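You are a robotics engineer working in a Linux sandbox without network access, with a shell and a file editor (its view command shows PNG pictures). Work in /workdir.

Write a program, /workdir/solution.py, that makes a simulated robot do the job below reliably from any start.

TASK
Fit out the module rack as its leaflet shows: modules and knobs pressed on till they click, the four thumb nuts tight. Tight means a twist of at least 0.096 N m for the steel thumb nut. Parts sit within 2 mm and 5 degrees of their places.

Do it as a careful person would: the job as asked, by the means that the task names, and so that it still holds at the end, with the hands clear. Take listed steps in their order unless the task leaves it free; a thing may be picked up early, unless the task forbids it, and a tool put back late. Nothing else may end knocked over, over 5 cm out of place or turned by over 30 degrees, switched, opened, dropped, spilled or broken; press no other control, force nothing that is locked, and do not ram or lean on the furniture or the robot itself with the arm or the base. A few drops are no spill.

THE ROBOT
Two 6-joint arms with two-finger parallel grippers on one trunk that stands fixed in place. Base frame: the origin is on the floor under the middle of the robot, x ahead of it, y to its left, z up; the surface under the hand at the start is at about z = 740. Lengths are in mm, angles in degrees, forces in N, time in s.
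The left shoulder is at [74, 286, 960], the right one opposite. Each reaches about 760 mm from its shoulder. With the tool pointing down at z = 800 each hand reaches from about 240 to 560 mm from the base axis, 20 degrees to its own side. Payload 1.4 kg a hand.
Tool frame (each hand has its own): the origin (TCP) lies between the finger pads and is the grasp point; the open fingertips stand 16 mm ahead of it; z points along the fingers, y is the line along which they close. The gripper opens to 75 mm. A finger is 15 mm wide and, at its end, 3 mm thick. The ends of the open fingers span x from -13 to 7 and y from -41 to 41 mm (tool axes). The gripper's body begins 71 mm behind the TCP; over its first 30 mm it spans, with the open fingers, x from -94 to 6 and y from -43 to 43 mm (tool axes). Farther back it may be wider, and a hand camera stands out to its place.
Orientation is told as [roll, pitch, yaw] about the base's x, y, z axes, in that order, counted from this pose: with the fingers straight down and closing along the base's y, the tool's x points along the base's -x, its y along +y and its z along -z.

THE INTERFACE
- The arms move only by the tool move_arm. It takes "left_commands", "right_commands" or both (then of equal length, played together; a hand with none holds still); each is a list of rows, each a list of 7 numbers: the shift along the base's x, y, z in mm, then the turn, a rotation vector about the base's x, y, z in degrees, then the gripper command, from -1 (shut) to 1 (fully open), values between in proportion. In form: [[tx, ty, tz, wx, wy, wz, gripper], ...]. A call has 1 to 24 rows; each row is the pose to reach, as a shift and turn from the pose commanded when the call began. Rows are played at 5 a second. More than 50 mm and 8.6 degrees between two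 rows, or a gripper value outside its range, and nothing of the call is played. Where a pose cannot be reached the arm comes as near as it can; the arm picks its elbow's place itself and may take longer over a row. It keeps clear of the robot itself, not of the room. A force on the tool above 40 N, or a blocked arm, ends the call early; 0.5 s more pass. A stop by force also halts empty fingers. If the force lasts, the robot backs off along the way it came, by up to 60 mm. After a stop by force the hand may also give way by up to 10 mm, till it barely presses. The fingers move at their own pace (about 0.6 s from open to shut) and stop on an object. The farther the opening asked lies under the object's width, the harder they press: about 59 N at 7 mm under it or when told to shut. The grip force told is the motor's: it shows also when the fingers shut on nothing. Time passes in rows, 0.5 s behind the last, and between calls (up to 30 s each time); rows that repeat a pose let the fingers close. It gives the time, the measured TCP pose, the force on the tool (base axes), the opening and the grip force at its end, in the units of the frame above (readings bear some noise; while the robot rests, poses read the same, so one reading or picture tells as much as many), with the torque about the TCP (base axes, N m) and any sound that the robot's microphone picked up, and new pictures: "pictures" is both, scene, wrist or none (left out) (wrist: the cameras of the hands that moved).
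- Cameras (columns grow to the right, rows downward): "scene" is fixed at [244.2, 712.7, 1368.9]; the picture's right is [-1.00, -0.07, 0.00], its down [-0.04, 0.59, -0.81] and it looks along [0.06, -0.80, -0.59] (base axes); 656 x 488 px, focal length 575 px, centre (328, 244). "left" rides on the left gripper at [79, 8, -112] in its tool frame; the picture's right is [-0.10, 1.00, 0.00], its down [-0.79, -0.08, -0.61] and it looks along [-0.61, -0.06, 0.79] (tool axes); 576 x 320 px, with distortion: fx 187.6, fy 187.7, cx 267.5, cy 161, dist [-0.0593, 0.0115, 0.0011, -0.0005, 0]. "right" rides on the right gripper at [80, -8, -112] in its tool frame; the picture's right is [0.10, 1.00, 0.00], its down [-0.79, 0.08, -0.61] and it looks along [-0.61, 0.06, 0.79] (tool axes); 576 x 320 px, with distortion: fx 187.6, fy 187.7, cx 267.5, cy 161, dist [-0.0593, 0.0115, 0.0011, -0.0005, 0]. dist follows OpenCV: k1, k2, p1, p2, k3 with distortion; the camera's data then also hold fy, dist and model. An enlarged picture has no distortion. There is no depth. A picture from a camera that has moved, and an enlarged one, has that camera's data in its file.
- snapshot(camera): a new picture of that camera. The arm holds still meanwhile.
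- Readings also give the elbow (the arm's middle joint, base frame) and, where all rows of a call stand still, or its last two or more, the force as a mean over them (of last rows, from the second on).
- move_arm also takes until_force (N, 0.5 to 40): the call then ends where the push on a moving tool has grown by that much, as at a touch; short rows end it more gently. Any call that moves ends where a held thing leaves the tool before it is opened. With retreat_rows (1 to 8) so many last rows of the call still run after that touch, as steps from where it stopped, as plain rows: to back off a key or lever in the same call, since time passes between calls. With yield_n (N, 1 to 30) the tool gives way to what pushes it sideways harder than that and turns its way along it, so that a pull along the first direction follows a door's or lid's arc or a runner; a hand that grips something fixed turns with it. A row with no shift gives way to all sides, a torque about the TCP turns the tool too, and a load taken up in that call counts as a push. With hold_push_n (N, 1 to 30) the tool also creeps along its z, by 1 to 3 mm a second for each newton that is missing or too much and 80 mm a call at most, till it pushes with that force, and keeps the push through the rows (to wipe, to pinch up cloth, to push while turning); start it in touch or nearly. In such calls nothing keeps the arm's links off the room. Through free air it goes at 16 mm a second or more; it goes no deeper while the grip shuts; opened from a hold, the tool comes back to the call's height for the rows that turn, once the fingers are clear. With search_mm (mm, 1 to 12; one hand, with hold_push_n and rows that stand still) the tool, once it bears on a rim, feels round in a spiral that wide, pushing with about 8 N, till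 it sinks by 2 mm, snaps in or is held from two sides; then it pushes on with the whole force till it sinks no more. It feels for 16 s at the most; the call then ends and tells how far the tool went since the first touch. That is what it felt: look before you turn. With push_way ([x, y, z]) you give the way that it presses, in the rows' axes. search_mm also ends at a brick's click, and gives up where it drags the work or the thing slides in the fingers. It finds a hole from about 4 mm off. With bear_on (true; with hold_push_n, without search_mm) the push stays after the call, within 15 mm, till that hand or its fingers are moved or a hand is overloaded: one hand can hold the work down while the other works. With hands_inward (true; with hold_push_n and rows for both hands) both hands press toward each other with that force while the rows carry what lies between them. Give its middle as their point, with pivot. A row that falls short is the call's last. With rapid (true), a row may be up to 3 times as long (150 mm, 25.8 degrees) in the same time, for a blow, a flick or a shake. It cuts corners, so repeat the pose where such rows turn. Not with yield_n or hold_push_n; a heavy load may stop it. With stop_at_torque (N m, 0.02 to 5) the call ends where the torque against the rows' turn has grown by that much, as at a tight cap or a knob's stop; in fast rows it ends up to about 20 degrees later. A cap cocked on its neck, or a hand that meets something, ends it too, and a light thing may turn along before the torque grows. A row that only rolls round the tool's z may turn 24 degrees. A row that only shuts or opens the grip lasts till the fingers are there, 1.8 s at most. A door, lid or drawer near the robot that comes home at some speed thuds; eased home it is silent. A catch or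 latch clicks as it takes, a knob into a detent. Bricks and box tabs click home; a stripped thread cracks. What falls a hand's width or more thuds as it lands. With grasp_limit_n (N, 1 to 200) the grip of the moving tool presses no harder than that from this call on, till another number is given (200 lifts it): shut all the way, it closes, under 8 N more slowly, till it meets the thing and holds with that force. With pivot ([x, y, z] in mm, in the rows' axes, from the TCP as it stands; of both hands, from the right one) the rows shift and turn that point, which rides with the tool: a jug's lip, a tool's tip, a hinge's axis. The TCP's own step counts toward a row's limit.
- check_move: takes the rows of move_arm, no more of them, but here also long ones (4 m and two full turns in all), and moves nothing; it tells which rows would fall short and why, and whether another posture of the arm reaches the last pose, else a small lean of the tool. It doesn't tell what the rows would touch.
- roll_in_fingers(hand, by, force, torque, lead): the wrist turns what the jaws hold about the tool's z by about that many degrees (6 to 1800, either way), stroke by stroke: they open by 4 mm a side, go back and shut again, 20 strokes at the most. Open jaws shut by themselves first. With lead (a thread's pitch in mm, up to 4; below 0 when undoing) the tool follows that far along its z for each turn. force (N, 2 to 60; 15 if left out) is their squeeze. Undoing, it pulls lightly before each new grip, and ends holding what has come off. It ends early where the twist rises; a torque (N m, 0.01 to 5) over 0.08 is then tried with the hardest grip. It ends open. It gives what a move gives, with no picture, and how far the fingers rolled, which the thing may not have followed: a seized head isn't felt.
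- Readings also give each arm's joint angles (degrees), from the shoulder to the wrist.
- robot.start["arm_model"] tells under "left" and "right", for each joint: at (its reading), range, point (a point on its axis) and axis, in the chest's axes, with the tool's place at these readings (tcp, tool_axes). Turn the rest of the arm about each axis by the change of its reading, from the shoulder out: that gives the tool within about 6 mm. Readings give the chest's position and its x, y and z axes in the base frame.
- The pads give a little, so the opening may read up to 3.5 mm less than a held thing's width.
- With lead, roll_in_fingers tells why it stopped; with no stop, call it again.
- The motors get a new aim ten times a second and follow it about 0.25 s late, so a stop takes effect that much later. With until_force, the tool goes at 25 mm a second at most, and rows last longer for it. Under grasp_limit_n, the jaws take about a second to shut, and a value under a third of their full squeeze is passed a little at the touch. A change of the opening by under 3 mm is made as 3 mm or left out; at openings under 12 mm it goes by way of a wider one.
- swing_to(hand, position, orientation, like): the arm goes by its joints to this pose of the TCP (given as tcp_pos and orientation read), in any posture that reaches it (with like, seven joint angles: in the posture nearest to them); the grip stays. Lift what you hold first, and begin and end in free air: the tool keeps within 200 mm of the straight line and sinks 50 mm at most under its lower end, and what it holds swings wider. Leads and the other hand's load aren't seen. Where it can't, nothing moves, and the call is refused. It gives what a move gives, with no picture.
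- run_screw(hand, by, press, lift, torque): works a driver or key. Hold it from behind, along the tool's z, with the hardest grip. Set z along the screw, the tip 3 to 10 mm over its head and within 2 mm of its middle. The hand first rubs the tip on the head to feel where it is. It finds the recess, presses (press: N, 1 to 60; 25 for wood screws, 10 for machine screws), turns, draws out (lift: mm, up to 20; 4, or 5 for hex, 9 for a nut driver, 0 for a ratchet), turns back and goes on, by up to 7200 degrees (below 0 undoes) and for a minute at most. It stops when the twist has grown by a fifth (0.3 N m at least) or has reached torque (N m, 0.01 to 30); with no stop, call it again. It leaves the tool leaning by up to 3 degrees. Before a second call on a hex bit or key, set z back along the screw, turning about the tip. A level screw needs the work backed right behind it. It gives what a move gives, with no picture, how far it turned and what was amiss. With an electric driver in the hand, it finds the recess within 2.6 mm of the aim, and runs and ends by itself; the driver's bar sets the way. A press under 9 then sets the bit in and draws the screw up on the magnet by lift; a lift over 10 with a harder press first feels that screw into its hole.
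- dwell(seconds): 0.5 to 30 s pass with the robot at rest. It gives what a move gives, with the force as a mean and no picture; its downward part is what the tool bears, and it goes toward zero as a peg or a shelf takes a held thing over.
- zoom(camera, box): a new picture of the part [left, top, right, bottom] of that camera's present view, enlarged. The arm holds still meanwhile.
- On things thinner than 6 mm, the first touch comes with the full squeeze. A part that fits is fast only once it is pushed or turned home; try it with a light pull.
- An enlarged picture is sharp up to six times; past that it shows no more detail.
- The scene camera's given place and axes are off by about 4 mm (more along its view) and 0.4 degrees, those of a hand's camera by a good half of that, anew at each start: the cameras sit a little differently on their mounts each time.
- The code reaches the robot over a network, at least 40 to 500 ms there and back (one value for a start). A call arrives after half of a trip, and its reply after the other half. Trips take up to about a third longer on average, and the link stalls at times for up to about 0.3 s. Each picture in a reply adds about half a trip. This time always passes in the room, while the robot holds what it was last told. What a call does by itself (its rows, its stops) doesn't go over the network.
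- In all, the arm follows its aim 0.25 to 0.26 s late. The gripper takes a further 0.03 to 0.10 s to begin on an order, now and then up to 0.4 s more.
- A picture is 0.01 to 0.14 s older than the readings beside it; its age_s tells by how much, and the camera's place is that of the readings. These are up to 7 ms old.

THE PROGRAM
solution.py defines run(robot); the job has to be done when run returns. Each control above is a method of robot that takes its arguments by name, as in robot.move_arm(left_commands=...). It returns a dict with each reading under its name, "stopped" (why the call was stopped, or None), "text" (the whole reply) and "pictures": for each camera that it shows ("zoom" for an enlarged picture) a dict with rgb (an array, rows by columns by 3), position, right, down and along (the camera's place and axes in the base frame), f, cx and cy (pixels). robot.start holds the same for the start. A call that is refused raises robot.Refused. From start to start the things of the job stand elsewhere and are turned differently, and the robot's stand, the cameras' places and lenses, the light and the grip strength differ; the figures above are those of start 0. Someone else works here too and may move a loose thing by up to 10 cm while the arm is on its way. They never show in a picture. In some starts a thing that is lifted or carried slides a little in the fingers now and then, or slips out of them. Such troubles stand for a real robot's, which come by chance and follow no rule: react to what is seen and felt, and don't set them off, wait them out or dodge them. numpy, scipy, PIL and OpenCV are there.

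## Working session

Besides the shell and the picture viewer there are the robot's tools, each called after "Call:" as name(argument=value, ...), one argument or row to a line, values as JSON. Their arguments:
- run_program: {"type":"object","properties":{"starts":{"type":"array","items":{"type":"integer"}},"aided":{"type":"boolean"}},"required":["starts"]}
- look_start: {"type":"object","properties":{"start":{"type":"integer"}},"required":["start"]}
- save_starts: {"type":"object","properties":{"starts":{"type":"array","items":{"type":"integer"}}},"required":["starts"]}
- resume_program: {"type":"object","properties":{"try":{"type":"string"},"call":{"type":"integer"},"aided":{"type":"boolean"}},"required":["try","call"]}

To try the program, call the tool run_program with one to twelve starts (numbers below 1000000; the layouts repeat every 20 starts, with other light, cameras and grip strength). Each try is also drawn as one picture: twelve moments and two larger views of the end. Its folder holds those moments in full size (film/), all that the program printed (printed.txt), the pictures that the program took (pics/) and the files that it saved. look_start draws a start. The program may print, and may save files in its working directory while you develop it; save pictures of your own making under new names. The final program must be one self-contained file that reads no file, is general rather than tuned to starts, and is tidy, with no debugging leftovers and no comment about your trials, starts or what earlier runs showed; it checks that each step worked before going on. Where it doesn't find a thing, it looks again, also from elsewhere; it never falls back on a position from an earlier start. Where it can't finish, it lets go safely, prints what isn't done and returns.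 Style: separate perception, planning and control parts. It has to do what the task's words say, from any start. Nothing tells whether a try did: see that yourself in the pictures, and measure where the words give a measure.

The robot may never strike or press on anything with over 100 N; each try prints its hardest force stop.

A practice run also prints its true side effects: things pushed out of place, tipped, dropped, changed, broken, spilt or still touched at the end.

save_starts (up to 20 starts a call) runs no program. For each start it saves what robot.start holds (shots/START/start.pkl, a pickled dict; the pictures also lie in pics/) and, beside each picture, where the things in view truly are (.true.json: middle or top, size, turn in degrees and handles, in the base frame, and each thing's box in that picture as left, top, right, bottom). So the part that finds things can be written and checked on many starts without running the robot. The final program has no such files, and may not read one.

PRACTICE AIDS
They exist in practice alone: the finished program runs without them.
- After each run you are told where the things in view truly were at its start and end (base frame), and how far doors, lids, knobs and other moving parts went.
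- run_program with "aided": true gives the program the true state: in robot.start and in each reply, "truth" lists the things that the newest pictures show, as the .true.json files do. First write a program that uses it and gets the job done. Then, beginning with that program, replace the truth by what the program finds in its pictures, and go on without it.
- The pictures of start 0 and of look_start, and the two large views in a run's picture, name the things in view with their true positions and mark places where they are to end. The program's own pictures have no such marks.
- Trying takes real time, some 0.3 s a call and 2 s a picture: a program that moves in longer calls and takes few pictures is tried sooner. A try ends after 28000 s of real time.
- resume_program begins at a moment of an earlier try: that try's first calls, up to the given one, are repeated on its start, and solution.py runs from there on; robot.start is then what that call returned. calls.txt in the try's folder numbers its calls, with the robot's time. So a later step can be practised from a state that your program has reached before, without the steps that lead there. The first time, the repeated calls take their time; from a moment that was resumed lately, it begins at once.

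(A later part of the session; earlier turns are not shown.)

```bash
cd /workdir && cat src/p6_plan.py src/p7_arm.py
```

```text
# ======================================================================================================
# Planning: grasps and transfers
# ======================================================================================================

# Where a part belongs: on which thing, its pose there, and how far above that pose the two first meet.
Seat = namedtuple("Seat", "base local entry")
# A way to pinch a thing, in its frame: the line of closing is y of axes; the fingertips stay short of the faces.
Pinch = namedtuple("Pinch", "centre axes width cost faces")
# held is the thing's pose in the tool frame; centre is the point of the thing that lies between the pads.
Grasp = namedtuple("Grasp", "cost hand tool held centre width opening")
Rest = namedtuple("Rest", "turn settled cost")
# A grasp, and the pose to which it brings the thing: its seat if final, else a place on the board.
Move = namedtuple("Move", "cost grasp target final")

STEEPEST = np.cos(56 * DEG)         # the fingers never point farther from straight down
ROOM_COST = np.array([np.inf, 6.0, 3.0, 1.2, 0.3, 0.0])         # for no room, and for each margin of the terrain
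ROUGH = 11                                                      # a rough check takes one in so many points
RELEASE = {True: 9.0, False: 18.0}                              # how far the fingers open at a seat, and elsewhere


def seat_of(world, thing, colour):
    if thing.kind == "module":
        return Seat(world.rack, pose((0, SLOT_Y[colour], SEAT_Z)), 52.0)
    if thing.kind == "nut":
        return Seat(world.rack, pose((HOLE_X, SLOT_Y[colour], SEAT_Z + PANEL_Z)), STUD_TOP - SEAT_Z - PANEL_Z)
    return Seat(world.modules[colour], pose((SHAFT_X[thing.kind], 0, KNOB_Z)), SHAFT_TOP - KNOB_Z)


def pinches(thing):
    if thing.kind == "module":
        handle = np.array([HANDLE_X, 0, PANEL_Z + 10])
        return [*(Pinch(handle, rots(2, k * np.pi / 2), (25.8, 7.8)[k % 2], 2.0 * (k % 2), [(-EZ, 8.7)]) for k in range(4)),
                *(Pinch(np.array([29, y, PANEL_Z / 2]), rots(0, k * np.pi / 2), PANEL_Z, 2 + abs(y) / 8, [])
                  for k in (-1, 1) for y in (-17, -8, 8, 17))]
    radius, height = RADIUS[thing.kind], HEIGHT[thing.kind]
    middle, off = (8.2, 2.5) if thing.kind == "nut" else (height / 2, 4.2)
    return [*(Pinch(z * EZ, np.eye(3), 2 * radius, cost, [(-EZ, z), (EZ, height - z), (EX, radius), (-EX, radius)])
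              for z, cost in ((middle, 0.0), (middle - off, 2.0), (middle + off, 2.0))),
            *(Pinch(height / 2 * EZ, rots(0, k * np.pi / 2), height, 3.0, []) for k in (-1, 1))]


def rests(thing):
    """The ways to set a thing down: its turn as the fingers open, the turn to which it settles, and the cost."""
    if thing.kind == "module":
        return [Rest(R, R, 0.0) for R in rots(0, np.array([0, 1, -1]) * LYING_MODULE)]
    leaning = [(0, 0), (180, 180)] + [(k * a, k * b) for k in (-1, 1) for a, b in ((20, 0), (90, 90), (104, 90))]
    return [Rest(rots(1, a * DEG), rots(1, b * DEG), 1.0 * (a != b)) for a, b in leaning]


def pinched_turns(thing, T, pinch, step):
    """How a thing may be turned once the pads have squared it up, and by how much they turn it."""
    if not thing.round:
        return T[None, :3, :3], np.zeros(1)
    across = unit(np.cross(EZ, T[:3, 2]) + 1e-3 * np.cross(T[:3, 2], EX))
    level = np.c_[np.cross(across, T[:3, 2]), across, T[:3, 2]]
    spins = np.arange(0, 360, step) if pinch.faces else [0]
    spin, askew = (a.ravel() * DEG for a in np.meshgrid(spins, np.arange(-30, 31, step)))
    return level @ rots(2, spin) @ rots(0, askew), np.abs(askew)


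def grasp_choices(thing, T, pinch, spare, floor, step=15):
    """Tool poses that pinch a thing which rests at T, its poses in the tool, the costs, and a number for each way to hold it."""
    turns, askew = pinched_turns(thing, T, pinch, step)
    grips = pinch.axes @ tool_axes(0.0, np.arange(0, 360, step / 2) * DEG)
    axes = turns[:, None] @ grips
    i, j = np.nonzero((axes[..., 2, 2] < -STEEPEST) & (np.abs(axes[..., 2, 1]) < 0.62) & (askew[:, None] * 11 < spare - 5))
    axes, grips, centre = axes[i, j], grips[j], carry(T, pinch.centre)
    overshoot = np.full(len(axes), 11.0)           # how far the fingertips reach past the centre
    for normal, distance in [(-axes[:, 2], centre[2] - floor + 0.5), *((n @ grips, d) for n, d in pinch.faces)]:
        free = distance - 1.2 - np.abs(normal[:, :2]) @ [FINGERTIP_HALF, pinch.width / 2 + 2.5]
        overshoot = np.where(normal[:, 2] > STEEPEST, np.minimum(overshoot, free / np.maximum(normal[:, 2], 0.1)), overshoot)
    pads = np.c_[np.full(len(axes), GRIP_POINT[0]), 0 * overshoot, FINGERTIP_Z - overshoot]
    tools = poses_of(centre - np.einsum("nij,nj->ni", axes, pads), axes)
    held = poses_of(pads - pinch.centre @ grips, grips.transpose(0, 2, 1))
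    costs = pinch.cost + (askew[i] / (12 * DEG)) ** 2 + 16 * axes[:, 2, 1] ** 2 + 0.6 * np.maximum(4 - overshoot, 0) ** 1.5
    return tools, held, np.where(overshoot > 0, costs, np.inf), j


def effort(world, hand, tools, lift):
    """What it costs an arm to come down on each of some tool poses: a stretched arm is a shaky one."""
    q, above = (world.errors[hand].rough_joints(shifted(tools, height * EZ)) for height in (0, lift))
    room = np.minimum(joint_room(q), joint_room(above)) / DEG
    cost = (np.maximum(12 - room, 0) / 6) ** 2 + (np.maximum(-q[..., 2] / DEG - 10, 0) / 25) ** 2
    return np.where(room > 2, cost, np.inf)


def leaning(tools, scale):
    """What it costs to tilt the hand away from the tilt at which its camera sees best."""
    return ((np.arcsin(-tools[..., 2, 0]) / DEG - 8) / scale) ** 2


def crowded(costs, world, terrain, hand, tools, opening, stride=1):
    """Adds to the costs of some tool poses what it costs the hand to come near other things or the robot's stand."""
    mount, possible = world.mount(hand), np.isfinite(costs)
    room = terrain.room(tools[possible], hand_points(mount, opening)[::stride])
    bulk = carry_all(tools[possible], np.vstack([BODY_POINTS[::9], carry(mount, CAMERA_POINTS[::3])])[::min(stride, 4)])
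    from_stand = np.maximum(bulk[..., 0] - STAND_FRONT, bulk[..., 2] - STAND_TOP).min(1)
    costs = costs.copy()
    costs[possible] += ROOM_COST[np.searchsorted((0, *Terrain.MARGINS), room)] + (np.maximum(32 - from_stand, 0) / 10) ** 2
    return costs


def upright(T):
    return T[2, 2] > np.cos(8 * DEG)


def leaders(costs, groups, count):
    """The numbers of the few cheapest entries of each group."""
    order = np.lexsort((costs, groups))
    rank = np.arange(len(order)) - np.searchsorted(groups[order], groups[order])
    return order[(rank < count) & np.isfinite(costs[order])]


class Planner:
    """Plans how one part gets to its seat, by way of places on the board where one grasp will not do."""

    MOVE_COST = 5.0

    def __init__(self, world, thing, seat, hand, but=(), extra=()):
        self.world, self.thing, self.seat, self.hand = world, thing, seat, hand
        self.terrain, self.rests = terrain_of(world, [thing, *but], extra), rests(thing)
        self.rng = np.random.default_rng(len(thing.misses))
        aloft = [] if thing.round else [pose((400, 0, 1000), rest.turn) for rest in self.rests]
        self.own = [(T, Terrain([(thing.shape, T)])) for T in aloft]
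        self.grasps, self.free_places, self.onward = (functools.lru_cache(None)(method) for method in
                                                      (self.grasps, self.free_places, self.onward))

    def suited(self, grasps, turn):
        """Those grasps in which the thing can be taken up or set down when it is turned so."""
        ups = [grasp.held[:3, :3] @ turn[2] for grasp in grasps]
        grasps = [grasp for grasp, up in zip(grasps, ups) if up[2] < -STEEPEST and abs(up[1]) < 0.1]
        for aloft, own in self.own:
            if aloft[2, :3] @ turn[2] > 0.9:
                grasps = [grasp for grasp in grasps if own.room(aloft @ inverse(grasp.held)[None],
                                                                hand_points(self.world.mounts[self.hand], grasp.opening))]
        return grasps

    def grasps(self, hand):
        """For each way to hold the thing, the hand's best grasp on it where it lies."""
        found = self.search_grasps(hand, 15)
        if self.thing.round and (not found or found[0].cost > 6):
            found = self.search_grasps(hand, 7.5)
        return found if self.thing.round else self.suited(found, self.world.pose(self.thing)[:3, :3])

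    def search_grasps(self, hand, step):
        world, thing, found = self.world, self.thing, []
        floors = np.unique(world.floor(world.middle(thing) + level_shifts(20, 20)))
        for pinch, spare, floor in itertools.product(pinches(thing), (16, 9), floors):
            tools, held, costs, ways = grasp_choices(thing, world.pose(thing), pinch, spare, floor, step)
            costs = costs + effort(world, hand, tools, 26) + leaning(tools, 35) + 1.5 * (spare < 10) + 0.7 * (hand != self.hand)
            for axes in thing.misses:
                costs += 5 * np.exp(2 * ((tools[:, :3, :3] * axes).sum((1, 2)) - 3))
            opening = pinch.width + spare
            landed = shifted(tools, np.abs(tools[:, 2, 1:2]) * spare / 2 * EZ)      # a low fingertip may touch the floor
            best = leaders(costs, ways, 8 if found and found[0].cost < 1.5 else len(costs))
            best = best[leaders(crowded(costs[best], world, self.terrain, hand, landed[best], opening, ROUGH), ways[best], 90 / step)]
            costs = crowded(costs[best], world, self.terrain, hand, landed[best], opening)
            found += [Grasp(costs[k], hand, tools[best[k]], held[best[k]], pinch.centre, pinch.width, opening)
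                      for k in leaders(costs, ways[best], 1)]
            found.sort(key=lambda grasp: grasp.cost)
        return found

    def plain_grasps(self, hand, turn):
        """Some grasps on the thing wherever it rests on the board, turned so."""
        T, found = resting(self.thing.shape, turn, np.zeros(3), 0.0), []
        for pinch in pinches(self.thing)[:1 if self.thing.round else None]:
            tools, _, costs, _ = grasp_choices(self.thing, T, pinch, 16, 0.0)
            found += [Grasp(cost, hand, tool, inverse(tool) @ T, pinch.centre, pinch.width, pinch.width + 16)
                      for cost, tool in zip(costs, tools) if cost < pinch.cost + 1.0]
        return self.suited([found[k] for k in self.rng.permutation(len(found))[:90]], turn)

    def free_places(self, k):
        """Random poses on the board in which the thing may be set down in its k-th way, and their costs."""
        world, shape, terrain = self.world, self.thing.shape, self.terrain
        T = resting(shape, self.rests[k].turn, np.zeros(3), 0.0)
        outline = np.unique(np.round(carry(T, shape.skin)[:, :2] / 5), axis=0) * 5
        footprint = np.c_[outline, np.full(len(outline), 2.0)]
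        spots = carry(world.pose(world.board), self.rng.uniform(-1, 1, (1000 if self.thing.round else 12000, 3)) * [*BOARD_HALF, 0])
        frames = poses_of(spots, rots(2, self.rng.uniform(0, 2 * np.pi, len(spots))))
        support = footprint * [[2.2, 2.2, 1], [0.6, 0.8, 1]][not self.thing.round]
        frames = frames[(world.floor(carry_all(frames, support[::ROUGH // 2])) == BOARD_Z).all(1)]
        frames = frames[terrain.room(frames, footprint[::ROUGH]) >= 7]
        frames = frames[terrain.room(frames, footprint) >= 7][:250]
        tight = sum(terrain.room(frames, footprint + spare * unit(footprint * [1, 1, 0])) < 10 for spare in (0, 10, 22))
        far = np.linalg.norm(frames[:, :2, 3] - world.pose(world.rack)[:2, 3], axis=1)
        return frames @ T, self.rests[k].cost + 0.8 * tight + far / 300

    def goals(self, stops):
        """Where the next move may lead with so many stops to make: turn, poses, and the cost from there on."""
        if stops == 0:
            spins = np.arange(0, 360, 15) * DEG if self.thing.round else np.zeros(1)
            yield np.eye(3), self.world.pose(self.seat.base) @ self.seat.local @ poses_of(0.0, rots(2, spins)), 0 * spins
        for k, rest in enumerate(self.rests) if stops else ():
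            if upright(rest.settled) == (stops == 1) and rest.settled[2, 2] > -0.5:
                targets, costs = self.free_places(k)
                yield rest.turn, targets, costs + self.MOVE_COST + self.onward(k, stops - 1)

    def onward(self, k, stops):
        """The cost of the way to the seat, with so many more stops, from each free place of the k-th kind."""
        rest, targets = self.rests[k], self.free_places(k)[0]
        starts = targets @ inverse(resting(self.thing.shape, rest.turn, np.zeros(3), 0.0))
        starts = starts @ resting(self.thing.shape, rest.settled, np.zeros(3), 0.0)
        best = np.full(len(starts), np.inf)
        for hand in HANDS:
            plain = self.plain_grasps(hand, rest.settled)
            for turn, targets, costs in self.goals(stops):
                grasps = self.suited(plain, turn)
                if grasps and len(targets) and len(starts):
                    ahead = self.holding(grasps, targets, costs[:, None], stops == 0, ROUGH).min(0)
                    ahead += [grasp.cost for grasp in grasps]
                    best = np.minimum(best, self.holding(grasps, starts, ahead, False, ROUGH).min(1))
        return best

    def holding(self, grasps, targets, costs, final, stride=1):
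        """Adds to some costs what it takes to hold the thing at each target (rows) in each grasp (columns)."""
        world, hand = self.world, grasps[0].hand
        tools = targets[:, None] @ np.linalg.inv([grasp.held for grasp in grasps])
        costs = costs + leaning(tools, 15 if final else 35) + effort(world, hand, tools, self.seat.entry + 14 if final else 26)
        if final and self.thing.kind == "nut":
            turned = targets[:, None] @ pose(R=rots(2, -75 * DEG)) @ np.linalg.inv(targets[:, None]) @ tools
            costs += np.minimum(effort(world, hand, turned, 0), 4)
        widths = np.array([grasp.width for grasp in grasps])
        for width in np.unique(widths):
            same = widths == width
            costs[:, same] = crowded(costs[:, same], world, self.terrain, hand, tools[:, same], width + RELEASE[final], stride)
        return costs

    def best_move(self, choices, goals, final):
        """The cheapest move to any of the goals, with a grasp out of one of the lists."""
        moves, start = [], self.world.pose(self.thing)[:3, 3]
        for turn, targets, costs in goals:
            for grasps in filter(None, (self.suited(grasps, turn)[:40] for grasps in choices)):
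                costs_ = (costs + np.linalg.norm(targets[:, :3, 3] - start, axis=1) / 250)[:, None] + [g.cost for g in grasps]
                rough = self.holding(grasps, targets, costs_, final, ROUGH)
                for g, grasp in enumerate(grasps):
                    best = np.argsort(rough[:, g])[:6]
                    exact = self.holding([grasp], targets[best], costs_[best, g:g + 1], final)[:, 0]
                    moves += [Move(cost, grasp, targets[t], final) for cost, t in zip(exact, best) if np.isfinite(cost)]
        return min(moves, key=lambda move: move.cost, default=None)

    def next_move(self):
        """The first move of the best way to the seat; its cost is that of the whole way."""
        choices, best = [self.grasps(hand) for hand in HANDS], None
        for stops in range(0 if upright(self.world.pose(self.thing)) else 1, 4) if any(choices) else ():
            if best is None or best.cost > (stops + 1.5) * self.MOVE_COST + 3 * stops:
                move = self.best_move(choices, self.goals(stops), stops == 0)
                best = move if move and (best is None or move.cost < best.cost) else best
        return best

    def aside(self, grasps=None):
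        """The best move to any free place, with one of the given grasps or of all."""
        goals = ((rest.turn, *self.free_places(k), 4 * (1 - rest.settled[2, 2])) for k, rest in enumerate(self.rests))
        return self.best_move([grasps] if grasps else [self.grasps(hand) for hand in HANDS],
                              ((turn, targets, costs + lying) for turn, targets, costs, lying in goals), False)


def plan_strokes(world, nut):
    """The hand, and its tool poses round a nut in the sense of tightening, that give the longest easy stroke."""
    terrain, point, options = terrain_of(world, [nut]), carry(world.pose(nut), 9.5 * EZ), []
    for hand, tilt in itertools.product(HANDS, np.arange(8, 40, 7) * DEG):
        radial = np.arctan2(*(point - arm_base(hand))[1::-1])
        axes = tool_axes(radial + np.arange(105, -106, -15) * DEG, tilt)
        tools = poses_of(point - axes @ GRIP_POINT, axes)
        costs = crowded(effort(world, hand, tools, 22), world, terrain, hand, tools, 2 * RADIUS["nut"] + 12)
        for first, last in itertools.combinations(range(len(tools)), 2):
            options.append((last - first - 1.5 * costs[first:last + 1].max(), hand, tools[first:last + 1]))
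    worth, hand, tools = max(options, key=lambda option: option[0])
    return (hand, tools) if np.isfinite(worth) else None


# ======================================================================================================
# Control: arms and cameras
# ======================================================================================================

class Setback(Exception):
    """A step did not work out; it may be tried anew."""


def tool_reading(reply, hand):
    turn = Rotation.from_euler("xyz", reply[f"{hand}_orientation"], degrees=True).as_matrix()
    return pose(reply[f"{hand}_tcp_pos"], turn @ TOOL_DOWN)


class Arm:
    """Moves one hand to true poses, making up for the arm's errors and for the friction in its joints."""

    FRICTION = np.array([0.3, 0.7, 0.55, 0.45, 0.45, 0.4]) * DEG     # how far a joint trails its command
    STIFFNESS = np.array([80, 80, 80, 10, 10, 10]) * 1e3             # N mm for each radian that it is held back
    WIDEST, FULL_GRIP = 75.0, 200.0

    def __init__(self, robot, world, hand):
        self.robot, self.world, self.hand, self.errors = robot, world, hand, world.errors[hand]
        self.white = None
        self.grip = 1.0
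        self.sounds = []
        self.read(robot.start)
        self.aim = self.q.copy()            # the joint angles last commanded
        self.aim_known = True
        self.slack = np.zeros(6)            # the middle of the range of commands over which each joint sticks

    @property
    def q(self):
        return self.world.joints[self.hand]

    @property
    def pose(self):
        return self.world.pose(self.hand)

    def call(self, name, **arguments):
        try:
            return getattr(self.robot, name)(**arguments)
        except self.robot.Refused as refusal:
            raise Setback(f"{name} was refused: {refusal}") from refusal

    def read(self, reply):
        self.reply, self.opening = reply, reply[f"{self.hand}_opening"]
        self.sounds.append(str(reply.get("heard") or ""))
        self.note(tool_reading(reply, self.hand))

    def note(self, reading):
        q = joints_for(self.hand, reading)
        if np.isnan(q).any():
            told = np.array(self.reply[f"{self.hand}_joint angles"]) - [0, 0, 0, 90, 0, 90, 0]
            q = told[[0, 1, 3, 4, 5, 6]] * [-SIDE[self.hand], 1, 1, 1, SIDE[self.hand], -SIDE[self.hand]] * DEG
        self.world.arm_moved(self.hand, q)

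    def clicked(self):
        """Whether something has clicked home since this was last asked."""
        sounds, self.sounds = " ".join(self.sounds), []
        return "snap" in sounds or "click" in sounds

    def send(self, aims, **options):
        """Plays joint commands as rows."""
        pace = 3.0 if options.get("rapid") else 1.35
        aims = [q for a, b in zip([self.aim, *aims], aims) for q in joint_steps(self.hand, [a, b], pace) or [b]]
        for first in range(0, len(aims), 24):
            origin, batch = forward(self.hand, self.aim), aims[first:first + 24]
            twists = [twist_to(origin, forward(self.hand, q)) for q in batch]
            rows = [[float(v) for v in (*twist[:3], *twist[3:] / DEG, self.grip)] for twist in twists]
            self.read(self.call("move_arm", **{f"{self.hand}_commands": rows}, **options))
            trouble = self.reply["stopped"] or next((self.reply[key] for key in self.reply if "reach" in key), None)
            if trouble:
                self.aim, self.aim_known = self.q + self.slack, False
                raise Setback(f"the {self.hand} arm stopped: {trouble}")
            self.aim = batch[-1]

    def regain_aim(self):
        """After a stop the commanded pose is unknown; a swing to where the hand is makes it known again."""
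        q = np.clip(self.q, JOINT_LOW, JOINT_HIGH)
        T = forward(self.hand, q)
        turn = Rotation.from_matrix(T[:3, :3] @ TOOL_DOWN.T).as_euler("xyz", degrees=True)
        with contextlib.suppress(Setback):
            self.read(self.call("swing_to", hand=self.hand, position=T[:3, 3].tolist(), orientation=turn.tolist(),
                                like=self.reply[f"{self.hand}_joint angles"]))
            self.aim, self.aim_known, self.slack = q, True, np.zeros(6)

    def leads(self, path):
        """The commands that make the joints follow a path of readings in spite of their friction."""
        lead, aims = np.clip(self.aim - self.q - self.slack, -self.FRICTION, self.FRICTION), []
        for before, q in zip([self.q, *path], path):
            lead = np.clip(lead + 4 * (q - before), -self.FRICTION, self.FRICTION)
            aims.append(q + self.slack + lead)
        return aims

    def follow(self, path, wait=0, free=True, **options):
        """Goes along a path of readings, after some rows of rest. In free air it learns how the joints trail."""
        if len(path) == 0:
            return
        before, aims = self.q, self.leads(path)
        self.send([self.aim] * wait + aims + aims[-1:], **options)
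        if free:
            moved = (np.abs(self.q - before) > 0.08 * DEG) & (np.abs(aims[-1] - path[-1] - self.slack) > 0.99 * self.FRICTION)
            slack, trail = self.slack + 0.5 * moved * (path[-1] - self.q), self.aim - self.q
            self.slack = np.clip(np.clip(slack, trail - 1.4 * self.FRICTION, trail + 1.4 * self.FRICTION), -4 * DEG, 4 * DEG)

    def joints_at(self, T):
        q = self.errors.joints(T, self.world.sense[self.hand])
        if joint_room(q) < -2 * DEG:
            raise Setback(f"the {self.hand} arm does not reach that pose")
        return q

    def line(self, start, T, pace):
        """Readings along the straight line between two true poses, pace mm a row."""
        twist = twist_to(start, T)
        count = int(np.ceil(max(np.linalg.norm(twist[:3]) / pace, np.linalg.norm(twist[3:]) / (3 * DEG), 1)))
        return [self.joints_at(nudged(start, twist * k / count)) for k in range(1, count + 1)]

    def go(self, T, pace=10.0, free=True):
        self.follow(self.line(self.pose, T, pace), free=free)

    def dip(self, T, rise, depth):
        """Lifts the hand to rise above a pose and lets it down gently, at most to depth below it."""
        top = shifted(T, rise * EZ)
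        up = self.line(self.pose, top, 8.0)
        self.follow(up + up[-1:] + self.line(top, shifted(T, -depth * EZ), 3.5), free=False)

    def press(self, T, point, force, rows=3):
        """Pushes down at a point with about so many N, while something keeps the tool near a pose."""
        reach = lever(point - T[:3, 3]) @ jacobian(self.hand, self.joints_at(T))
        goal = self.joints_at(T) + self.slack - force * reach[2] / self.STIFFNESS
        self.send([*np.linspace(self.aim, goal, rows + 1)[1:], goal])

    def points(self):
        """Points on the hand and on what it holds."""
        held, width = self.world.held(self.hand), max(self.opening, (self.grip + 1) / 2 * self.WIDEST)
        return np.vstack([hand_points(self.world.mount(self.hand), width), *([carry(held.local, held.shape.skin)] if held else [])])

    def above(self, T):
        """The pose straight over another from which the hand can travel, or the highest that the arm reaches."""
        lift = terrain_of(self.world).lift_needed(T[None], self.points())[0]
        for height in np.linspace(max(lift, 0), 0, 12):
            if joint_room(self.errors.joints(shifted(T, height * EZ))) > 0:
                break
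        return shifted(T, height * EZ)

    def rise(self):
        top = self.above(self.pose)
        if top[2, 3] > self.pose[2, 3] + 8:
            start = shifted(self.pose, min(20, top[2, 3] - self.pose[2, 3]) * EZ)
            self.follow(self.line(self.pose, start, 7.0) + self.line(start, top, 20.0))
        if not self.aim_known:
            self.regain_aim()

    def travel(self, T):
        """Goes to a true pose over everything in the way."""
        self.travel_by_joints(self.joints_at(T))

    def travel_by_joints(self, goal):
        self.rise()
        self.follow(plan_way(self.errors, terrain_of(self.world), self.q, goal, self.points()))

    def park(self):
        goal = PARKED * [SIDE[self.hand], 1, 1, 1, 1, 1]
        if np.abs(goal - self.q).max() > 5 * DEG:
            self.travel_by_joints(goal)

    def open_to(self, width):
        """Sets the opening that the fingers take from the next row on."""
        self.grip = float(np.clip(2 * width / self.WIDEST - 1, -1, 1))

    def work_fingers(self, width, rows=4):
        self.open_to(width)
        self.send([self.aim] * rows, grasp_limit_n=self.FULL_GRIP)

    def snapshot(self):
        data = self.call("snapshot", camera=self.hand)["pictures"][self.hand]
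        if self.white is None:
            self.white = white_of(data["rgb"])
        return self.take_in(data)

    def zoom(self, towards, times):
        """An enlarged picture round a direction, given as tangents of angles from the camera's axis."""
        lens = self.robot.start["pictures"][self.hand]
        size = np.array(lens["rgb"].shape[1::-1])
        half = size / (2 * times)
        middle = np.clip([lens["cx"], lens["cy"]] + lens["f"] * towards * (1 - 0.05 * min(towards @ towards, 2)),
                         half, size - half)
        box = [int(v) for v in (*middle - half, *middle + half)]
        return self.take_in(self.call("zoom", camera=self.hand, box=box)["pictures"]["zoom"])

    def take_in(self, data):
        self.note(camera_pose(data) @ inverse(self.world.mounts[self.hand]))
        picture = Picture(data, self.white)
        picture.T, picture.hand = self.world.camera(self.hand), (hand_shape(self.opening), self.pose)
        return picture
```

```bash
cd /workdir && cat src/p8_scout.py tmp/dev.py tmp/sv.py tmp/lib.py tmp/rp.py; ls tmp runs
```

```text
# ======================================================================================================
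# Control: looking for things
# ======================================================================================================

class Scout:
    """Leads the hands' cameras to where they find the things, and keeps the estimates fresh."""

    LOCK_ON = [(370, 90, -15, 12), (400, 170, -40, 15), (330, 20, -35, 18), (420, 120, 15, 15)]     # x, y, yaw, tilt
    LIKELY, CERTAIN, IN_PLACE = 0.42, 0.55, 0.38        # shares of a thing's edges that have to be found

    def __init__(self, world, arms):
        self.world, self.arms, self.hand = world, arms, HANDS[0]
        self.rng = np.random.default_rng(0)
        self.album = []                 # survey pictures, taken since anything was last moved
        self.refuted = []               # places that looked like a part from afar, but not from close by

    def use(self, hand):
        """Clears the bench of the other arm."""
        for other, arm in self.arms.items():
            if other != hand:
                arm.park()
        self.hand = hand
        return self.arms[hand]

    def observe(self, arm, picture):
        scores = self.world.observe(picture, arm.hand, arm.opening)
        for thing, score in scores.items():
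            if picture.f > 1.2 * np.linalg.norm(self.world.middle(thing) - picture.eye):
                thing.doubts = thing.doubts + 1 if score < 0.8 * POOR_MATCH else 0
        return scores

    def look(self, arm, point, times):
        """Takes in an enlarged picture round a point; returns it, and how well the things in it matched."""
        local = carry(inverse(self.world.camera(arm.hand)), point)
        picture = arm.zoom(local[:2] / local[2], times)
        return picture, self.observe(arm, picture)

    def look_at(self, arm, thing, times):
        return self.look(arm, self.world.middle(thing), times)[1].get(thing, 0.0)

    def viewpoints(self, hand, centre, low, high, count=2500):
        return Viewpoints(self.world, terrain_of(self.world), hand, centre + low, centre + high, count, self.rng)

    def best_viewpoint(self, centre, low, high, rate):
        """Of the poses with a camera in a box, the one that is rated best: its rating, hand and pose."""
        options = [(0.0, None, None)]
        for hand in HANDS:
            views = self.viewpoints(hand, centre, low, high)
            if len(views.poses):
                rating = rate(views) * views.nearness * (1.0 if hand == self.hand else 0.65)
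                options.append((rating.max(), hand, views.poses[rating.argmax()]))
        return max(options, key=lambda option: option[0])

    def go_to_look(self, hand, T):
        arm = self.use(hand)
        arm.rise()
        arm.open_to(LOOKING_WIDTH)
        arm.travel(T)
        return arm

    # ---- Tying the arms to the room

    def prepare(self):
        for hand in HANDS:
            self.lock_on(hand)
            self.calibrate(hand, 3)
        self.world.anchor(self.world.board)

    def lock_on(self, hand):
        """Finds the rack in a wide picture, which ties this arm's readings to the room."""
        world, side = self.world, SIDE[hand]
        for x, y, yaw, tilt in self.LOCK_ON:
            arm = self.go_to_look(hand, pose((x, y * side, 1010), tool_axes(yaw * side * DEG, tilt * DEG)))
            wide = arm.snapshot()
            fit = find_rack(world, wide)
            if fit and fit.score > 0.57:
                break
        else:
            raise Setback("the rack is not to be seen")
        if not world.rack.found:
            level = pose((*fit.T[:2, 3], BOARD_Z), rots(2, np.arctan2(fit.T[1, 0], fit.T[0, 0])))
            world.put(world.rack, level, spread((60, 60, 0.1), (0.05, 0.05, 10)))
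        world.seen_at(hand, world.rack, inverse(wide.T) @ fit.T, 4 * fit.covariance + spread(1, 0.3))
        self.observe(arm, wide)
        if not world.board.found:
            guess = world.pose(world.rack) @ pose((-60, 0, 0))
            level = best_guesses(world.board.shape, [guess], world.solids(), [wide], 40, 1)[0]
            world.put(world.board, level, spread((5, 5, 0.1), (0.05, 0.05, 1)))
        self.look(arm, world.pose(world.rack)[:3, 3] - 30 * EX, 2)

    def calibrate(self, hand, count):
        """Looks at the rack from those postures in which the arm's errors are least known."""
        world, centre = self.world, self.world.pose(self.world.rack)[:3, 3]
        views = self.viewpoints(hand, centre, [-260, -300, 190], [120, 300, 330])
        usable = np.flatnonzero(views.worth(centre[None] + 70 * EZ, CLOSE_WINDOW)[:, 0] > 0.35)[:100]
        rates = np.zeros((len(usable), 6, len(world.P)))
        for rate, q, T in zip(rates, views.joints[usable], views.poses[usable]):
            rate[:, world.arm_slot[hand]] = lever(centre - T[:3, 3]) @ world.errors[hand].rate(q, 0.0)
        rates = (rates - world.rate(world.rack)) * np.repeat([1, 150], 3)[:, None]
        for _ in range(count):
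            arm = self.go_to_look(hand, views.poses[usable[((rates @ world.P) * rates).sum((1, 2)).argmax()]])
            self.observe(arm, arm.snapshot())
            self.look(arm, centre + 30 * EZ, 2)

    # ---- Searching

    def search(self, wanted, count, views):
        """Surveys the bench, least seen places first, till so many of the wanted things are found."""
        world, unread, tried = self.world, list(self.album), []
        for taken in itertools.count():
            for thing in world.parts:
                if thing.loose and thing.doubts > 2:
                    world.forget(thing)
            for picture in unread:
                self.spot_modules(picture)
            done = taken == views
            while unread and (done or all(module.found for module in world.modules.values())):
                self.spot_small_parts(unread.pop(), tried)
            if done or sum(thing.found for thing in wanted) >= count:
                return
            self.album.append(self.survey([thing for thing in wanted if not thing.found]))
            unread.append(self.album[-1])

    def survey(self, missing):
        """Takes the picture that best shows the places where the missing things may still be."""
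        world, terrain, rack = self.world, terrain_of(self.world), self.world.pose(self.world.rack)
        x, y = (np.arange(low + 12, high - 5, 20) for low, high in SEARCH_AREA.T)
        places = carry(rack, [(a, b, 0) for a in x for b in y])
        places[:, 2] = world.floor(places) + 8
        places = places[terrain.at(places) < places[:, 2] + 12]
        odds = np.ones(len(places))
        for thing in missing:
            if thing.last_place is not None:
                odds += 30 * np.exp(-(np.linalg.norm((places - thing.last_place)[:, :2], axis=1) / 110) ** 4)
        for picture in self.album:
            odds *= 1 - 0.97 * np.minimum(1.3 * terrain.shown(picture, places), 1)
        _, hand, T = self.best_viewpoint(rack[:3, 3], [-280, -380, 190], [160, 380, 330],
                                         lambda views: views.worth(places, SURVEY_WINDOW) @ odds)
        if hand is None:
            raise Setback("no hand gets to a place from which to search")
        arm = self.go_to_look(hand, T)
        picture = arm.zoom(SURVEY_WINDOW.mean(0), 2)
        self.observe(arm, picture)
        return picture

    def spot_modules(self, picture):
        for colour, module in self.world.modules.items():
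            spots = [] if module.found else module_spots(self.world, picture, colour)
            for _, place in sorted(spots, key=lambda spot: -spot[0])[:1]:
                self.accept(Verdict(self.world, [module], place, self.album, 35), self.LIKELY)

    def spot_small_parts(self, picture, tried):
        world = self.world
        spots = sorted(small_spots(world, picture), key=lambda spot: -spot[0] - 0.2 * bool(spot[2]))
        for _, place, colours in spots[:20]:
            things = [knob for knob in world.knobs if knob.colour in colours]
            things = things or [min(world.nuts, key=lambda nut: nut.score + nut.sure)]
            things = [thing for thing in things if not thing.sure]
            if things and not any(np.linalg.norm(place - spot) < 9 for spot in self.refuted) \
                    and sum(np.linalg.norm(place - spot) < 9 for spot in tried) < 2:
                tried.append(place)
                verdict = Verdict(world, things, place, self.album, 6)
                self.accept(verdict, max(self.LIKELY, verdict.thing.score if verdict.score else 0))

    def accept(self, verdict, least):
        """Takes a thing to lie as the verdict says, if it matches well enough and nothing else lies there."""
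        world = self.world
        if verdict.score <= least:
            return False
        thing, middle = verdict.thing, carry(verdict.fit.T, verdict.thing.shape.middle)
        if any(other.loose and other is not thing and np.linalg.norm(world.middle(other) - middle) < 12 for other in world.parts):
            return False
        world.put(thing, verdict.fit.T, verdict.fit.covariance + spread((1.2, 1.2, 0), (0, 0, 0.5)))
        thing.score = verdict.score
        return True

    def examine(self, thing):
        """Looks closely at where a thing is thought to lie, from more sides till it is clear what lies there and how."""
        world, place, pictures = self.world, self.world.middle(thing), []
        rivals = [other for other in world.knobs if other.colour == thing.colour and not other.sure and thing.round]
        world.forget(thing)

        def rate(views):
            rays = unit(views.eyes - place)
            rating = views.worth(place + level_shifts(6, 6), CLOSE_WINDOW).mean(1) ** 2 * (1 - 0.9 * np.maximum(rays[:, 2] - 0.7, 0))
            for picture in pictures:
                rating *= np.minimum(np.linalg.norm(rays - unit(picture.eye - place), axis=1), 1.0)
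            return rating / np.linalg.norm(views.eyes - place, axis=1)

        for count in range(1, 5):
            _, hand, T = self.best_viewpoint(place, [-230, -230, 150], [200, 230, 270], rate)
            if hand is None:
                break
            pictures.append(self.look(self.go_to_look(hand, T), place, 4 if thing.round else 2)[0])
            verdict = Verdict(world, rivals or [thing], place, pictures, 10 if thing.round else 25)
            clear = verdict.lead * np.sqrt(count) > 0.1
            if (clear or count == 4) and self.accept(verdict, self.CERTAIN - 0.03 * (count - 1)):
                verdict.thing.sure = True
                return
            if verdict.score < 0.22 + 0.07 * count:
                break
        self.refuted.append(place)

    def locate(self, things):
        """One of these things, once it is known where and how it lies."""
        world = self.world
        for _ in range(8):
            modules = [module for module in world.modules.values() if not module.found or module.doubts > 2]
            if modules:
                self.search(list(world.modules.values()), len(world.modules), 6)
            if not any(thing.found for thing in things):
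                self.search(things, 1, 8)
            found = [thing for thing in things if thing.found]
            if not found:
                self.album, self.refuted = [], []
                raise Setback(f"the {things[0]} is not to be seen")
            thing = max(found, key=lambda thing: world.middle(thing)[1] + 1000 * thing.sure + 2000 * (not thing.loose))
            if thing.sure:
                return thing
            self.examine(thing)
        raise Setback(f"the {things[0]} cannot be told from other things")

    # ---- Keeping track

    def confirm(self, arm, thing, times):
        """Refines the place of a loose thing from over it, and makes sure that it still lies there."""
        self.world.loosen(thing, (0.7, 0.7, 0), (0, 0, 0.7))
        if self.look_at(arm, thing, times) < self.IN_PLACE:
            thing.sure = False
            raise Setback(f"the {thing} is not as it was last seen")

    def track(self, arm, thing, point, times):
        """Refines the pose of a held thing, which may have slid, and of what is to be seen round a point."""
        world = self.world
        world.loosen(thing, (0.1, 0.1, 0.7), 0.4)
        picture, scores = self.look(arm, point, times)
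        score = scores.get(thing, 0.0)
        if score < self.CERTAIN:
            fit = find_held(world, thing, picture)
            if fit and fit.score > max(score + 0.08, self.IN_PLACE):
                world.put(thing, inverse(arm.pose) @ fit.T, spread(0.3, 0.7), arm.hand)
                world.loosen(thing, (0.3, 0.3, 2), 1)
                score = self.observe(arm, picture).get(thing, 0.0)
        return score


# ---- development harness ----
import pickle, time, traceback
np.set_printoptions(precision=1, suppress=True, linewidth=200)
D6 = np.array([1, 1, 1, 57.3, 57.3, 57.3])
SPY = []
def log(*a):
    with open('trace.txt', 'a') as f: print('[%d]' % (len(SPY[0].log) - 1), *[('%.2f' % x if isinstance(x, (float, np.floating)) else x) for x in a], file=f)
class Spy:
    def __init__(s, robot):
        s._r = robot; s.start = robot.start; s.Refused = robot.Refused; s.log = [('start', {}, s.strip(robot.start), None)]; SPY[:] = [s]
    def strip(s, r):
        d = {k: v for k, v in r.items() if k != 'pictures'}
        d['pictures'] = {c: {k: v for k, v in p.items() if k != 'rgb'} for c, p in r.get('pictures', {}).items()}
        return d
    def __getattr__(s, name):
        def call(**kw):
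            r = getattr(s._r, name)(**kw); s.log.append((name, kw, s.strip(r), {}))
            return r
        return call
    def save(s): pickle.dump(s.log, open('log.pkl', 'wb'))
def extras(r):
    usual = ('tcp_pos','orientation','contact_force','moment','opening','grip_force','joint angles','elbow','chest','clock','text','truth','pictures','allow a turn','mean force')
    return {k: v for k, v in r.items() if v is not None and not any(u in k for u in usual)}
def status(arm):
    r = arm.reply; h = arm.hand
    return f"F{np.array(r[h+'_contact_force'])} M{np.array(r[h+'_moment'])} op {r[h+'_opening']} {extras(r) or ''}"
def overlay(world, p, name):
    solids = world.solids() + [p.hand]; E = Edges(p, solids, range(len(solids))).search(3)
    im = np.ascontiguousarray(np.clip(p.image[:, :, ::-1] * 1.3, 0, 255).astype(np.uint8)); miss, w, _ = E.compare([T for _, T in solids], 1.0)
    for px, ww in zip(E.pixels, w): cv2.circle(im, tuple(int(v) for v in np.round(px * 16)), 14, (0, 255, 0) if ww > .4 else (255, 0, 255), -1, cv2.LINE_AA, 4)
    cv2.imwrite(name, im, [cv2.IMWRITE_JPEG_QUALITY, 88])
_observe = World.observe
def observe_logged(self, picture, hand, opening):
    before = self.camera(hand); sc = _observe(self, picture, hand, opening)
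    log('  see', hand[0], 'f%.0f' % picture.f, 'cam', twist_to(before, picture.T) * D6, ' '.join(''.join(w[0] for w in str(t).split()) + '%.2f' % v for t, v in sc.items()))
    overlay(self, picture, 'o%04d.jpg' % (len(SPY[0].log) - 1))
    return sc
World.observe = observe_logged
def inrack(world, p): return carry(inverse(world.pose(world.rack)), p)
def dump(world):
    for t in world.parts:
        if t.found: log('PART', str(t).replace(' ', '_'), inrack(world, world.middle(t)), 'a%.0f' % (np.arccos(np.clip(world.pose(t)[2, 2], -1, 1)) / DEG), t.score, 'sure' * t.sure)
_verdict = Verdict.__init__
def verdict_logged(self, world, things, place, pictures, span):
    t0 = time.process_time(); _verdict(self, world, things, place, pictures, span)
    if self.score: log('  verdict', inrack(world, place).round(), span, 'n%d' % len(self.views), self.thing, 'a%.0f' % (np.arccos(np.clip(self.fit.T[2, 2], -1, 1)) / DEG), self.score, self.lead, 'cpu', time.process_time() - t0)
Verdict.__init__ = verdict_logged

def run(robot):
    import glob, json
    try:
        spy=Spy(robot); t0=time.process_time()
        world=World({h:inverse(tool_reading(robot.start,h))@camera_pose(robot.start['pictures'][h]) for h in HANDS})
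        arms={h:Arm(spy,world,h) for h in HANDS}; scout=Scout(world,arms)
        scout.prepare(); log('prepared',arms['right'].reply['clock'],time.process_time()-t0)
        scout.spot_small_parts=lambda *a:None
        scout.search(world.parts,99,9); log('searched',max(a.reply['clock'] for a in arms.values()),time.process_time()-t0)
        dump(world)
        mods=np.array([inrack(world,world.middle(m)) for m in world.modules.values() if m.found]); best=None
        for s,(rack,things) in enumerate(LAYOUTS):
            M=np.array([p for n,p in things if 'module' in n])-[*rack,750]
            d=np.sort(np.linalg.norm(mods[:,None]-M,axis=2).min(1))[:3].sum()+np.linalg.norm(world.pose(world.rack)[:2,3]-rack)/10
            if best is None or d<best[0]: best=(d,s,rack,things)
        log('layout',best[:2])
        places=[carry(world.pose(world.rack),np.array(p)-[*best[2],750]) for n,p in best[3] if 'module' not in n]
        for place in sorted(places,key=lambda p:p[1]):
            pictures=[]
            def rate(views):
                rays = unit(views.eyes - place)
                rating = views.worth(place + level_shifts(6, 6), CLOSE_WINDOW).mean(1) ** 2 * (1 - 0.9 * np.maximum(rays[:, 2] - 0.7, 0))
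                for picture in pictures:
                    rating *= np.minimum(np.linalg.norm(rays - unit(picture.eye - place), axis=1), 1.0)
                return rating / np.linalg.norm(views.eyes - place, axis=1)
            for k in range(2):
                _, hand, T = scout.best_viewpoint(place, [-230, -230, 150], [200, 230, 270], rate)
                if hand: pictures.append(scout.look(scout.go_to_look(hand, T), place, 4)[0])
        log('examined',max(a.reply['clock'] for a in arms.values()),time.process_time()-t0)
    except Exception: log(traceback.format_exc())
    finally: SPY[0].save()
import sys,glob,pickle,json,os,time
for f in sorted(glob.glob('/workdir/src/p[0-9]*.py')): exec(compile(open(f).read(),f,'exec'))
np.set_printoptions(precision=2,suppress=True,linewidth=200)
D6=np.array([1,1,1,57.3,57.3,57.3])
def readpose(r,h): return pose(r[h+'_tcp_pos'],Rotation.from_euler('xyz',r[h+'_orientation'],degrees=True).as_matrix()@TOOL_DOWN)
def load(run):
    L=pickle.load(open(run+'/log.pkl','rb')); files=sorted(glob.glob(run+'/pics/*.png')); files=[f for f in files if '/000_' not in f]
    out=[]; k=0; last=L[0][2]
    for i,(name,kw,r,*rest) in enumerate(L[1:]):
        if 'left_tcp_pos' in r: last=r
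        for c,p in r.get('pictures',{}).items():
            out.append(dict(cam=kw['camera'],zoom=name=='zoom',data=p,file=files[k],read=last,i=i+1)); k+=1
    return L,out
def pdata(e): return dict(e['data'],rgb=cv2.imread(e['file'])[:,:,::-1])
def draw(p,solids,wanted,sc=1,reach=3,gain=1):
    E=Edges(p,solids,wanted).search(reach); im=np.clip(p.image[:,:,::-1]*gain,0,255).astype(np.uint8); im=cv2.resize(im,None,fx=sc,fy=sc,interpolation=cv2.INTER_CUBIC)
    miss,w,_=E.compare([T for _,T in solids],1.0)
    for px,ww in zip(E.pixels,w):
        cv2.circle(im,tuple(np.round(((px+.5)*sc-.5)*16).astype(int)),16,(0,255,0) if ww>.4 else (255,0,255),-1,cv2.LINE_AA,4)
    return im
def montage(ims,cols,path='/workdir/tmp/a.png'):
    H=max(i.shape[0] for i in ims); W=max(i.shape[1] for i in ims); ims=[np.pad(i,((0,H-i.shape[0]),(0,W-i.shape[1]),(0,0))) for i in ims]
    while len(ims)%cols: ims.append(0*ims[0])
    cv2.imwrite(path,np.vstack([np.hstack(ims[i:i+cols]) for i in range(0,len(ims),cols)]))
RACKS=[(411,-30),(461,20),(461,120),(411,70),(561,20),(511,20),(461,20),(511,20),(461,120),(511,20),(561,-30),(511,-80),(511,-30),(511,20),(511,70),(461,20),(461,-30),(461,-30),(511,70),(461,-80)]
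class Replay:
    """feeds logged pictures to a fresh World"""
    def __init__(s,run):
        s.L,s.P=load(run); st=s.L[0][2]
        s.world=World({h:inverse(readpose(st,h))@camera_pose(st['pictures'][h]) for h in HANDS}); s.white={}; s.at=0
    def pictures(s):
        for e in s.P:
            h=e['cam']
            if h=='scene': continue
            for name,kw,r,_ in s.L[s.at:e['i']]:
                for k in HANDS:
                    if k+'_tcp_pos' in r:
                        q=joints_for(k,readpose(r,k))
                        if np.isfinite(q).all(): s.world.arm_moved(k,q)
            s.at=e['i']; d=pdata(e)
            if h not in s.white: s.white[h]=white_of(d['rgb'])
            s.world.arm_moved(h,joints_for(h,camera_pose(d)@inverse(s.world.mounts[h])))
            p=Picture(d,s.white[h]); op=e['read'][h+'_opening']; p.T=s.world.camera(h); p.hand=(hand_shape(op),s.world.pose(h))
            yield e,h,op,p
exec(open('/workdir/tmp/lib.py').read())
def truth_of(s):
    seen={}
    for f in glob.glob(f'/workdir/shots/{s}/pics/*.true.json'):
        for t in json.load(open(f))['things']: seen[(t['name'],tuple(t['centre']))]=t
    return list(seen.values())
def replay(run, verbose=False):
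    """world with rack, board and modules; all zoom pictures with true camera poses"""
    s=int(run.split('start')[1])%20
    R=Replay(run); world=R.world; locked=set(); pics=[]; n=0
    for e,h,op,p in R.pictures():
        if not e['zoom'] and h not in locked:
            fit=find_rack(world,p)
            if not(fit and fit.score>.57): continue
            if not world.rack.found: world.put(world.rack, pose((*fit.T[:2,3], BOARD_Z), rots(2, np.arctan2(fit.T[1,0],fit.T[0,0]))), spread((60,60,0.1),(0.05,0.05,10)))
            world.seen_at(h, world.rack, inverse(p.T)@fit.T, 4*fit.covariance+spread(1,.3)); locked.add(h)
        world.observe(p,h,op)
        if not world.board.found: world.put(world.board, best_guesses(world.board.shape,[world.pose(world.rack)@pose((-60,0,0))],world.solids(),[p],40,1)[0], spread((5,5,.1),(.05,.05,1)))
        p.call=e['i']; p.cam=h; pics.append(p)
        lastwide=max(x['i'] for x in R.P if not x['zoom'])
        if e['i']==lastwide+1: world.anchor(world.board)
        p.survey=e['i']>lastwide+1
        if p.survey:
            for c,m in world.modules.items():
                sp=[] if m.found else module_spots(world,p,c)
                for _,place in sorted(sp,key=lambda s:-s[0])[:1]:
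                    v=Verdict(world,[m],place,[q for q in pics if q.survey],35)
                    if v.score>.42: world.put(m,v.fit.T,v.fit.covariance+spread((1.2,1.2,0),(0,0,.5)))
    return world,[p for p in pics if p.survey],s
def cached(run):
    f=run+'/replay.pkl'
    if not os.path.exists(f):
        w,pics,s=replay(run)
        pickle.dump(dict(s=s,poses=[w.pose(t) if t.found else None for t in w.things],mounts=w.mounts,pics=[dict(p.__dict__,hand=p.hand[1],image=p.image.astype(np.float16),op=2*p.hand[0].corners[-2][4:,1].min()-.4) for p in pics]),open(f,'wb'))
    d=pickle.load(open(f,'rb')); w=World(d['mounts']); pics=[]
    for t,T in zip(w.things,d['poses']):
        if T is not None: w.put(t,T,spread(.5,.2))
    for q in d['pics']:
        p=Picture.__new__(Picture); p.__dict__.update(q); p.image=p.image.astype(np.float32); p.hand=(hand_shape(q['op']),q['hand']); pics.append(p)
    return w,pics,d['s']
def truths(world,s):
    M=world.pose(world.rack)@inverse(pose((*RACKS[s],750))); out=[]
    for t in truth_of(s):
        n=t['name']
        if 'knob' in n or 'nut' in n:
            p=carry(M,t['centre'])
            if not any(np.linalg.norm(p-o[1])<4 for o in out): out.append((n,p,t['tilt']))
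    return out
def thing_named(world,n):
    return world.nuts[0] if 'nut' in n else next(k for k in world.knobs if k.kind in n and k.colour in n)
runs:
002_start1
003_start4
004_start1
005_start10
005_start12
005_start17
005_start7
006_start1
006_start17
006_start21
007_start0
007_start12
008_start1
009_start1
009_start11
010_start1
011_start1
012_start1
013_start1
014_start1
015_start1
016_start1
017_start1
018_start1
019_start1
020_start1
020_start7
021_start40
021_start42
021_start43
021_start44
021_start45
021_start48
021_start50
021_start52
021_start53
021_start54
021_start55
021_start59

tmp:
D.json
a.png
b.png
cal.pkl
cal1.py
cal2.py
cal3.py
cal4.pkl
cal4.py
cal5.py
cal6.py
cal7.py
d1.py
d2.py
d3.py
d4.py
d5.py
d6.py
d7.py
d8.py
d9.py
dev.py
e1.py
e2.py
e3.py
e4.py
ex.py
fr.py
kin0.py
kq.py
last.py
layouts.py
lib.py
m.png
m0.png
m1.png
m2.png
m3.png
m4.png
meas.py
mem.py
mk.py
mk1.txt
mk2.txt
mm.py
mont.py
o.txt
o1.txt
o2.txt
ortho.py
pk.png
pk.py
pk2.py
pl.py
plot.py
q1.py
q2.py
q3.py
q4.py
q5.py
rp.py
spots.pkl
sv.py
t1.py
t2.py
t3.py
t4.py
t5.py
v0.pkl
v1.pkl
v2.pkl
```

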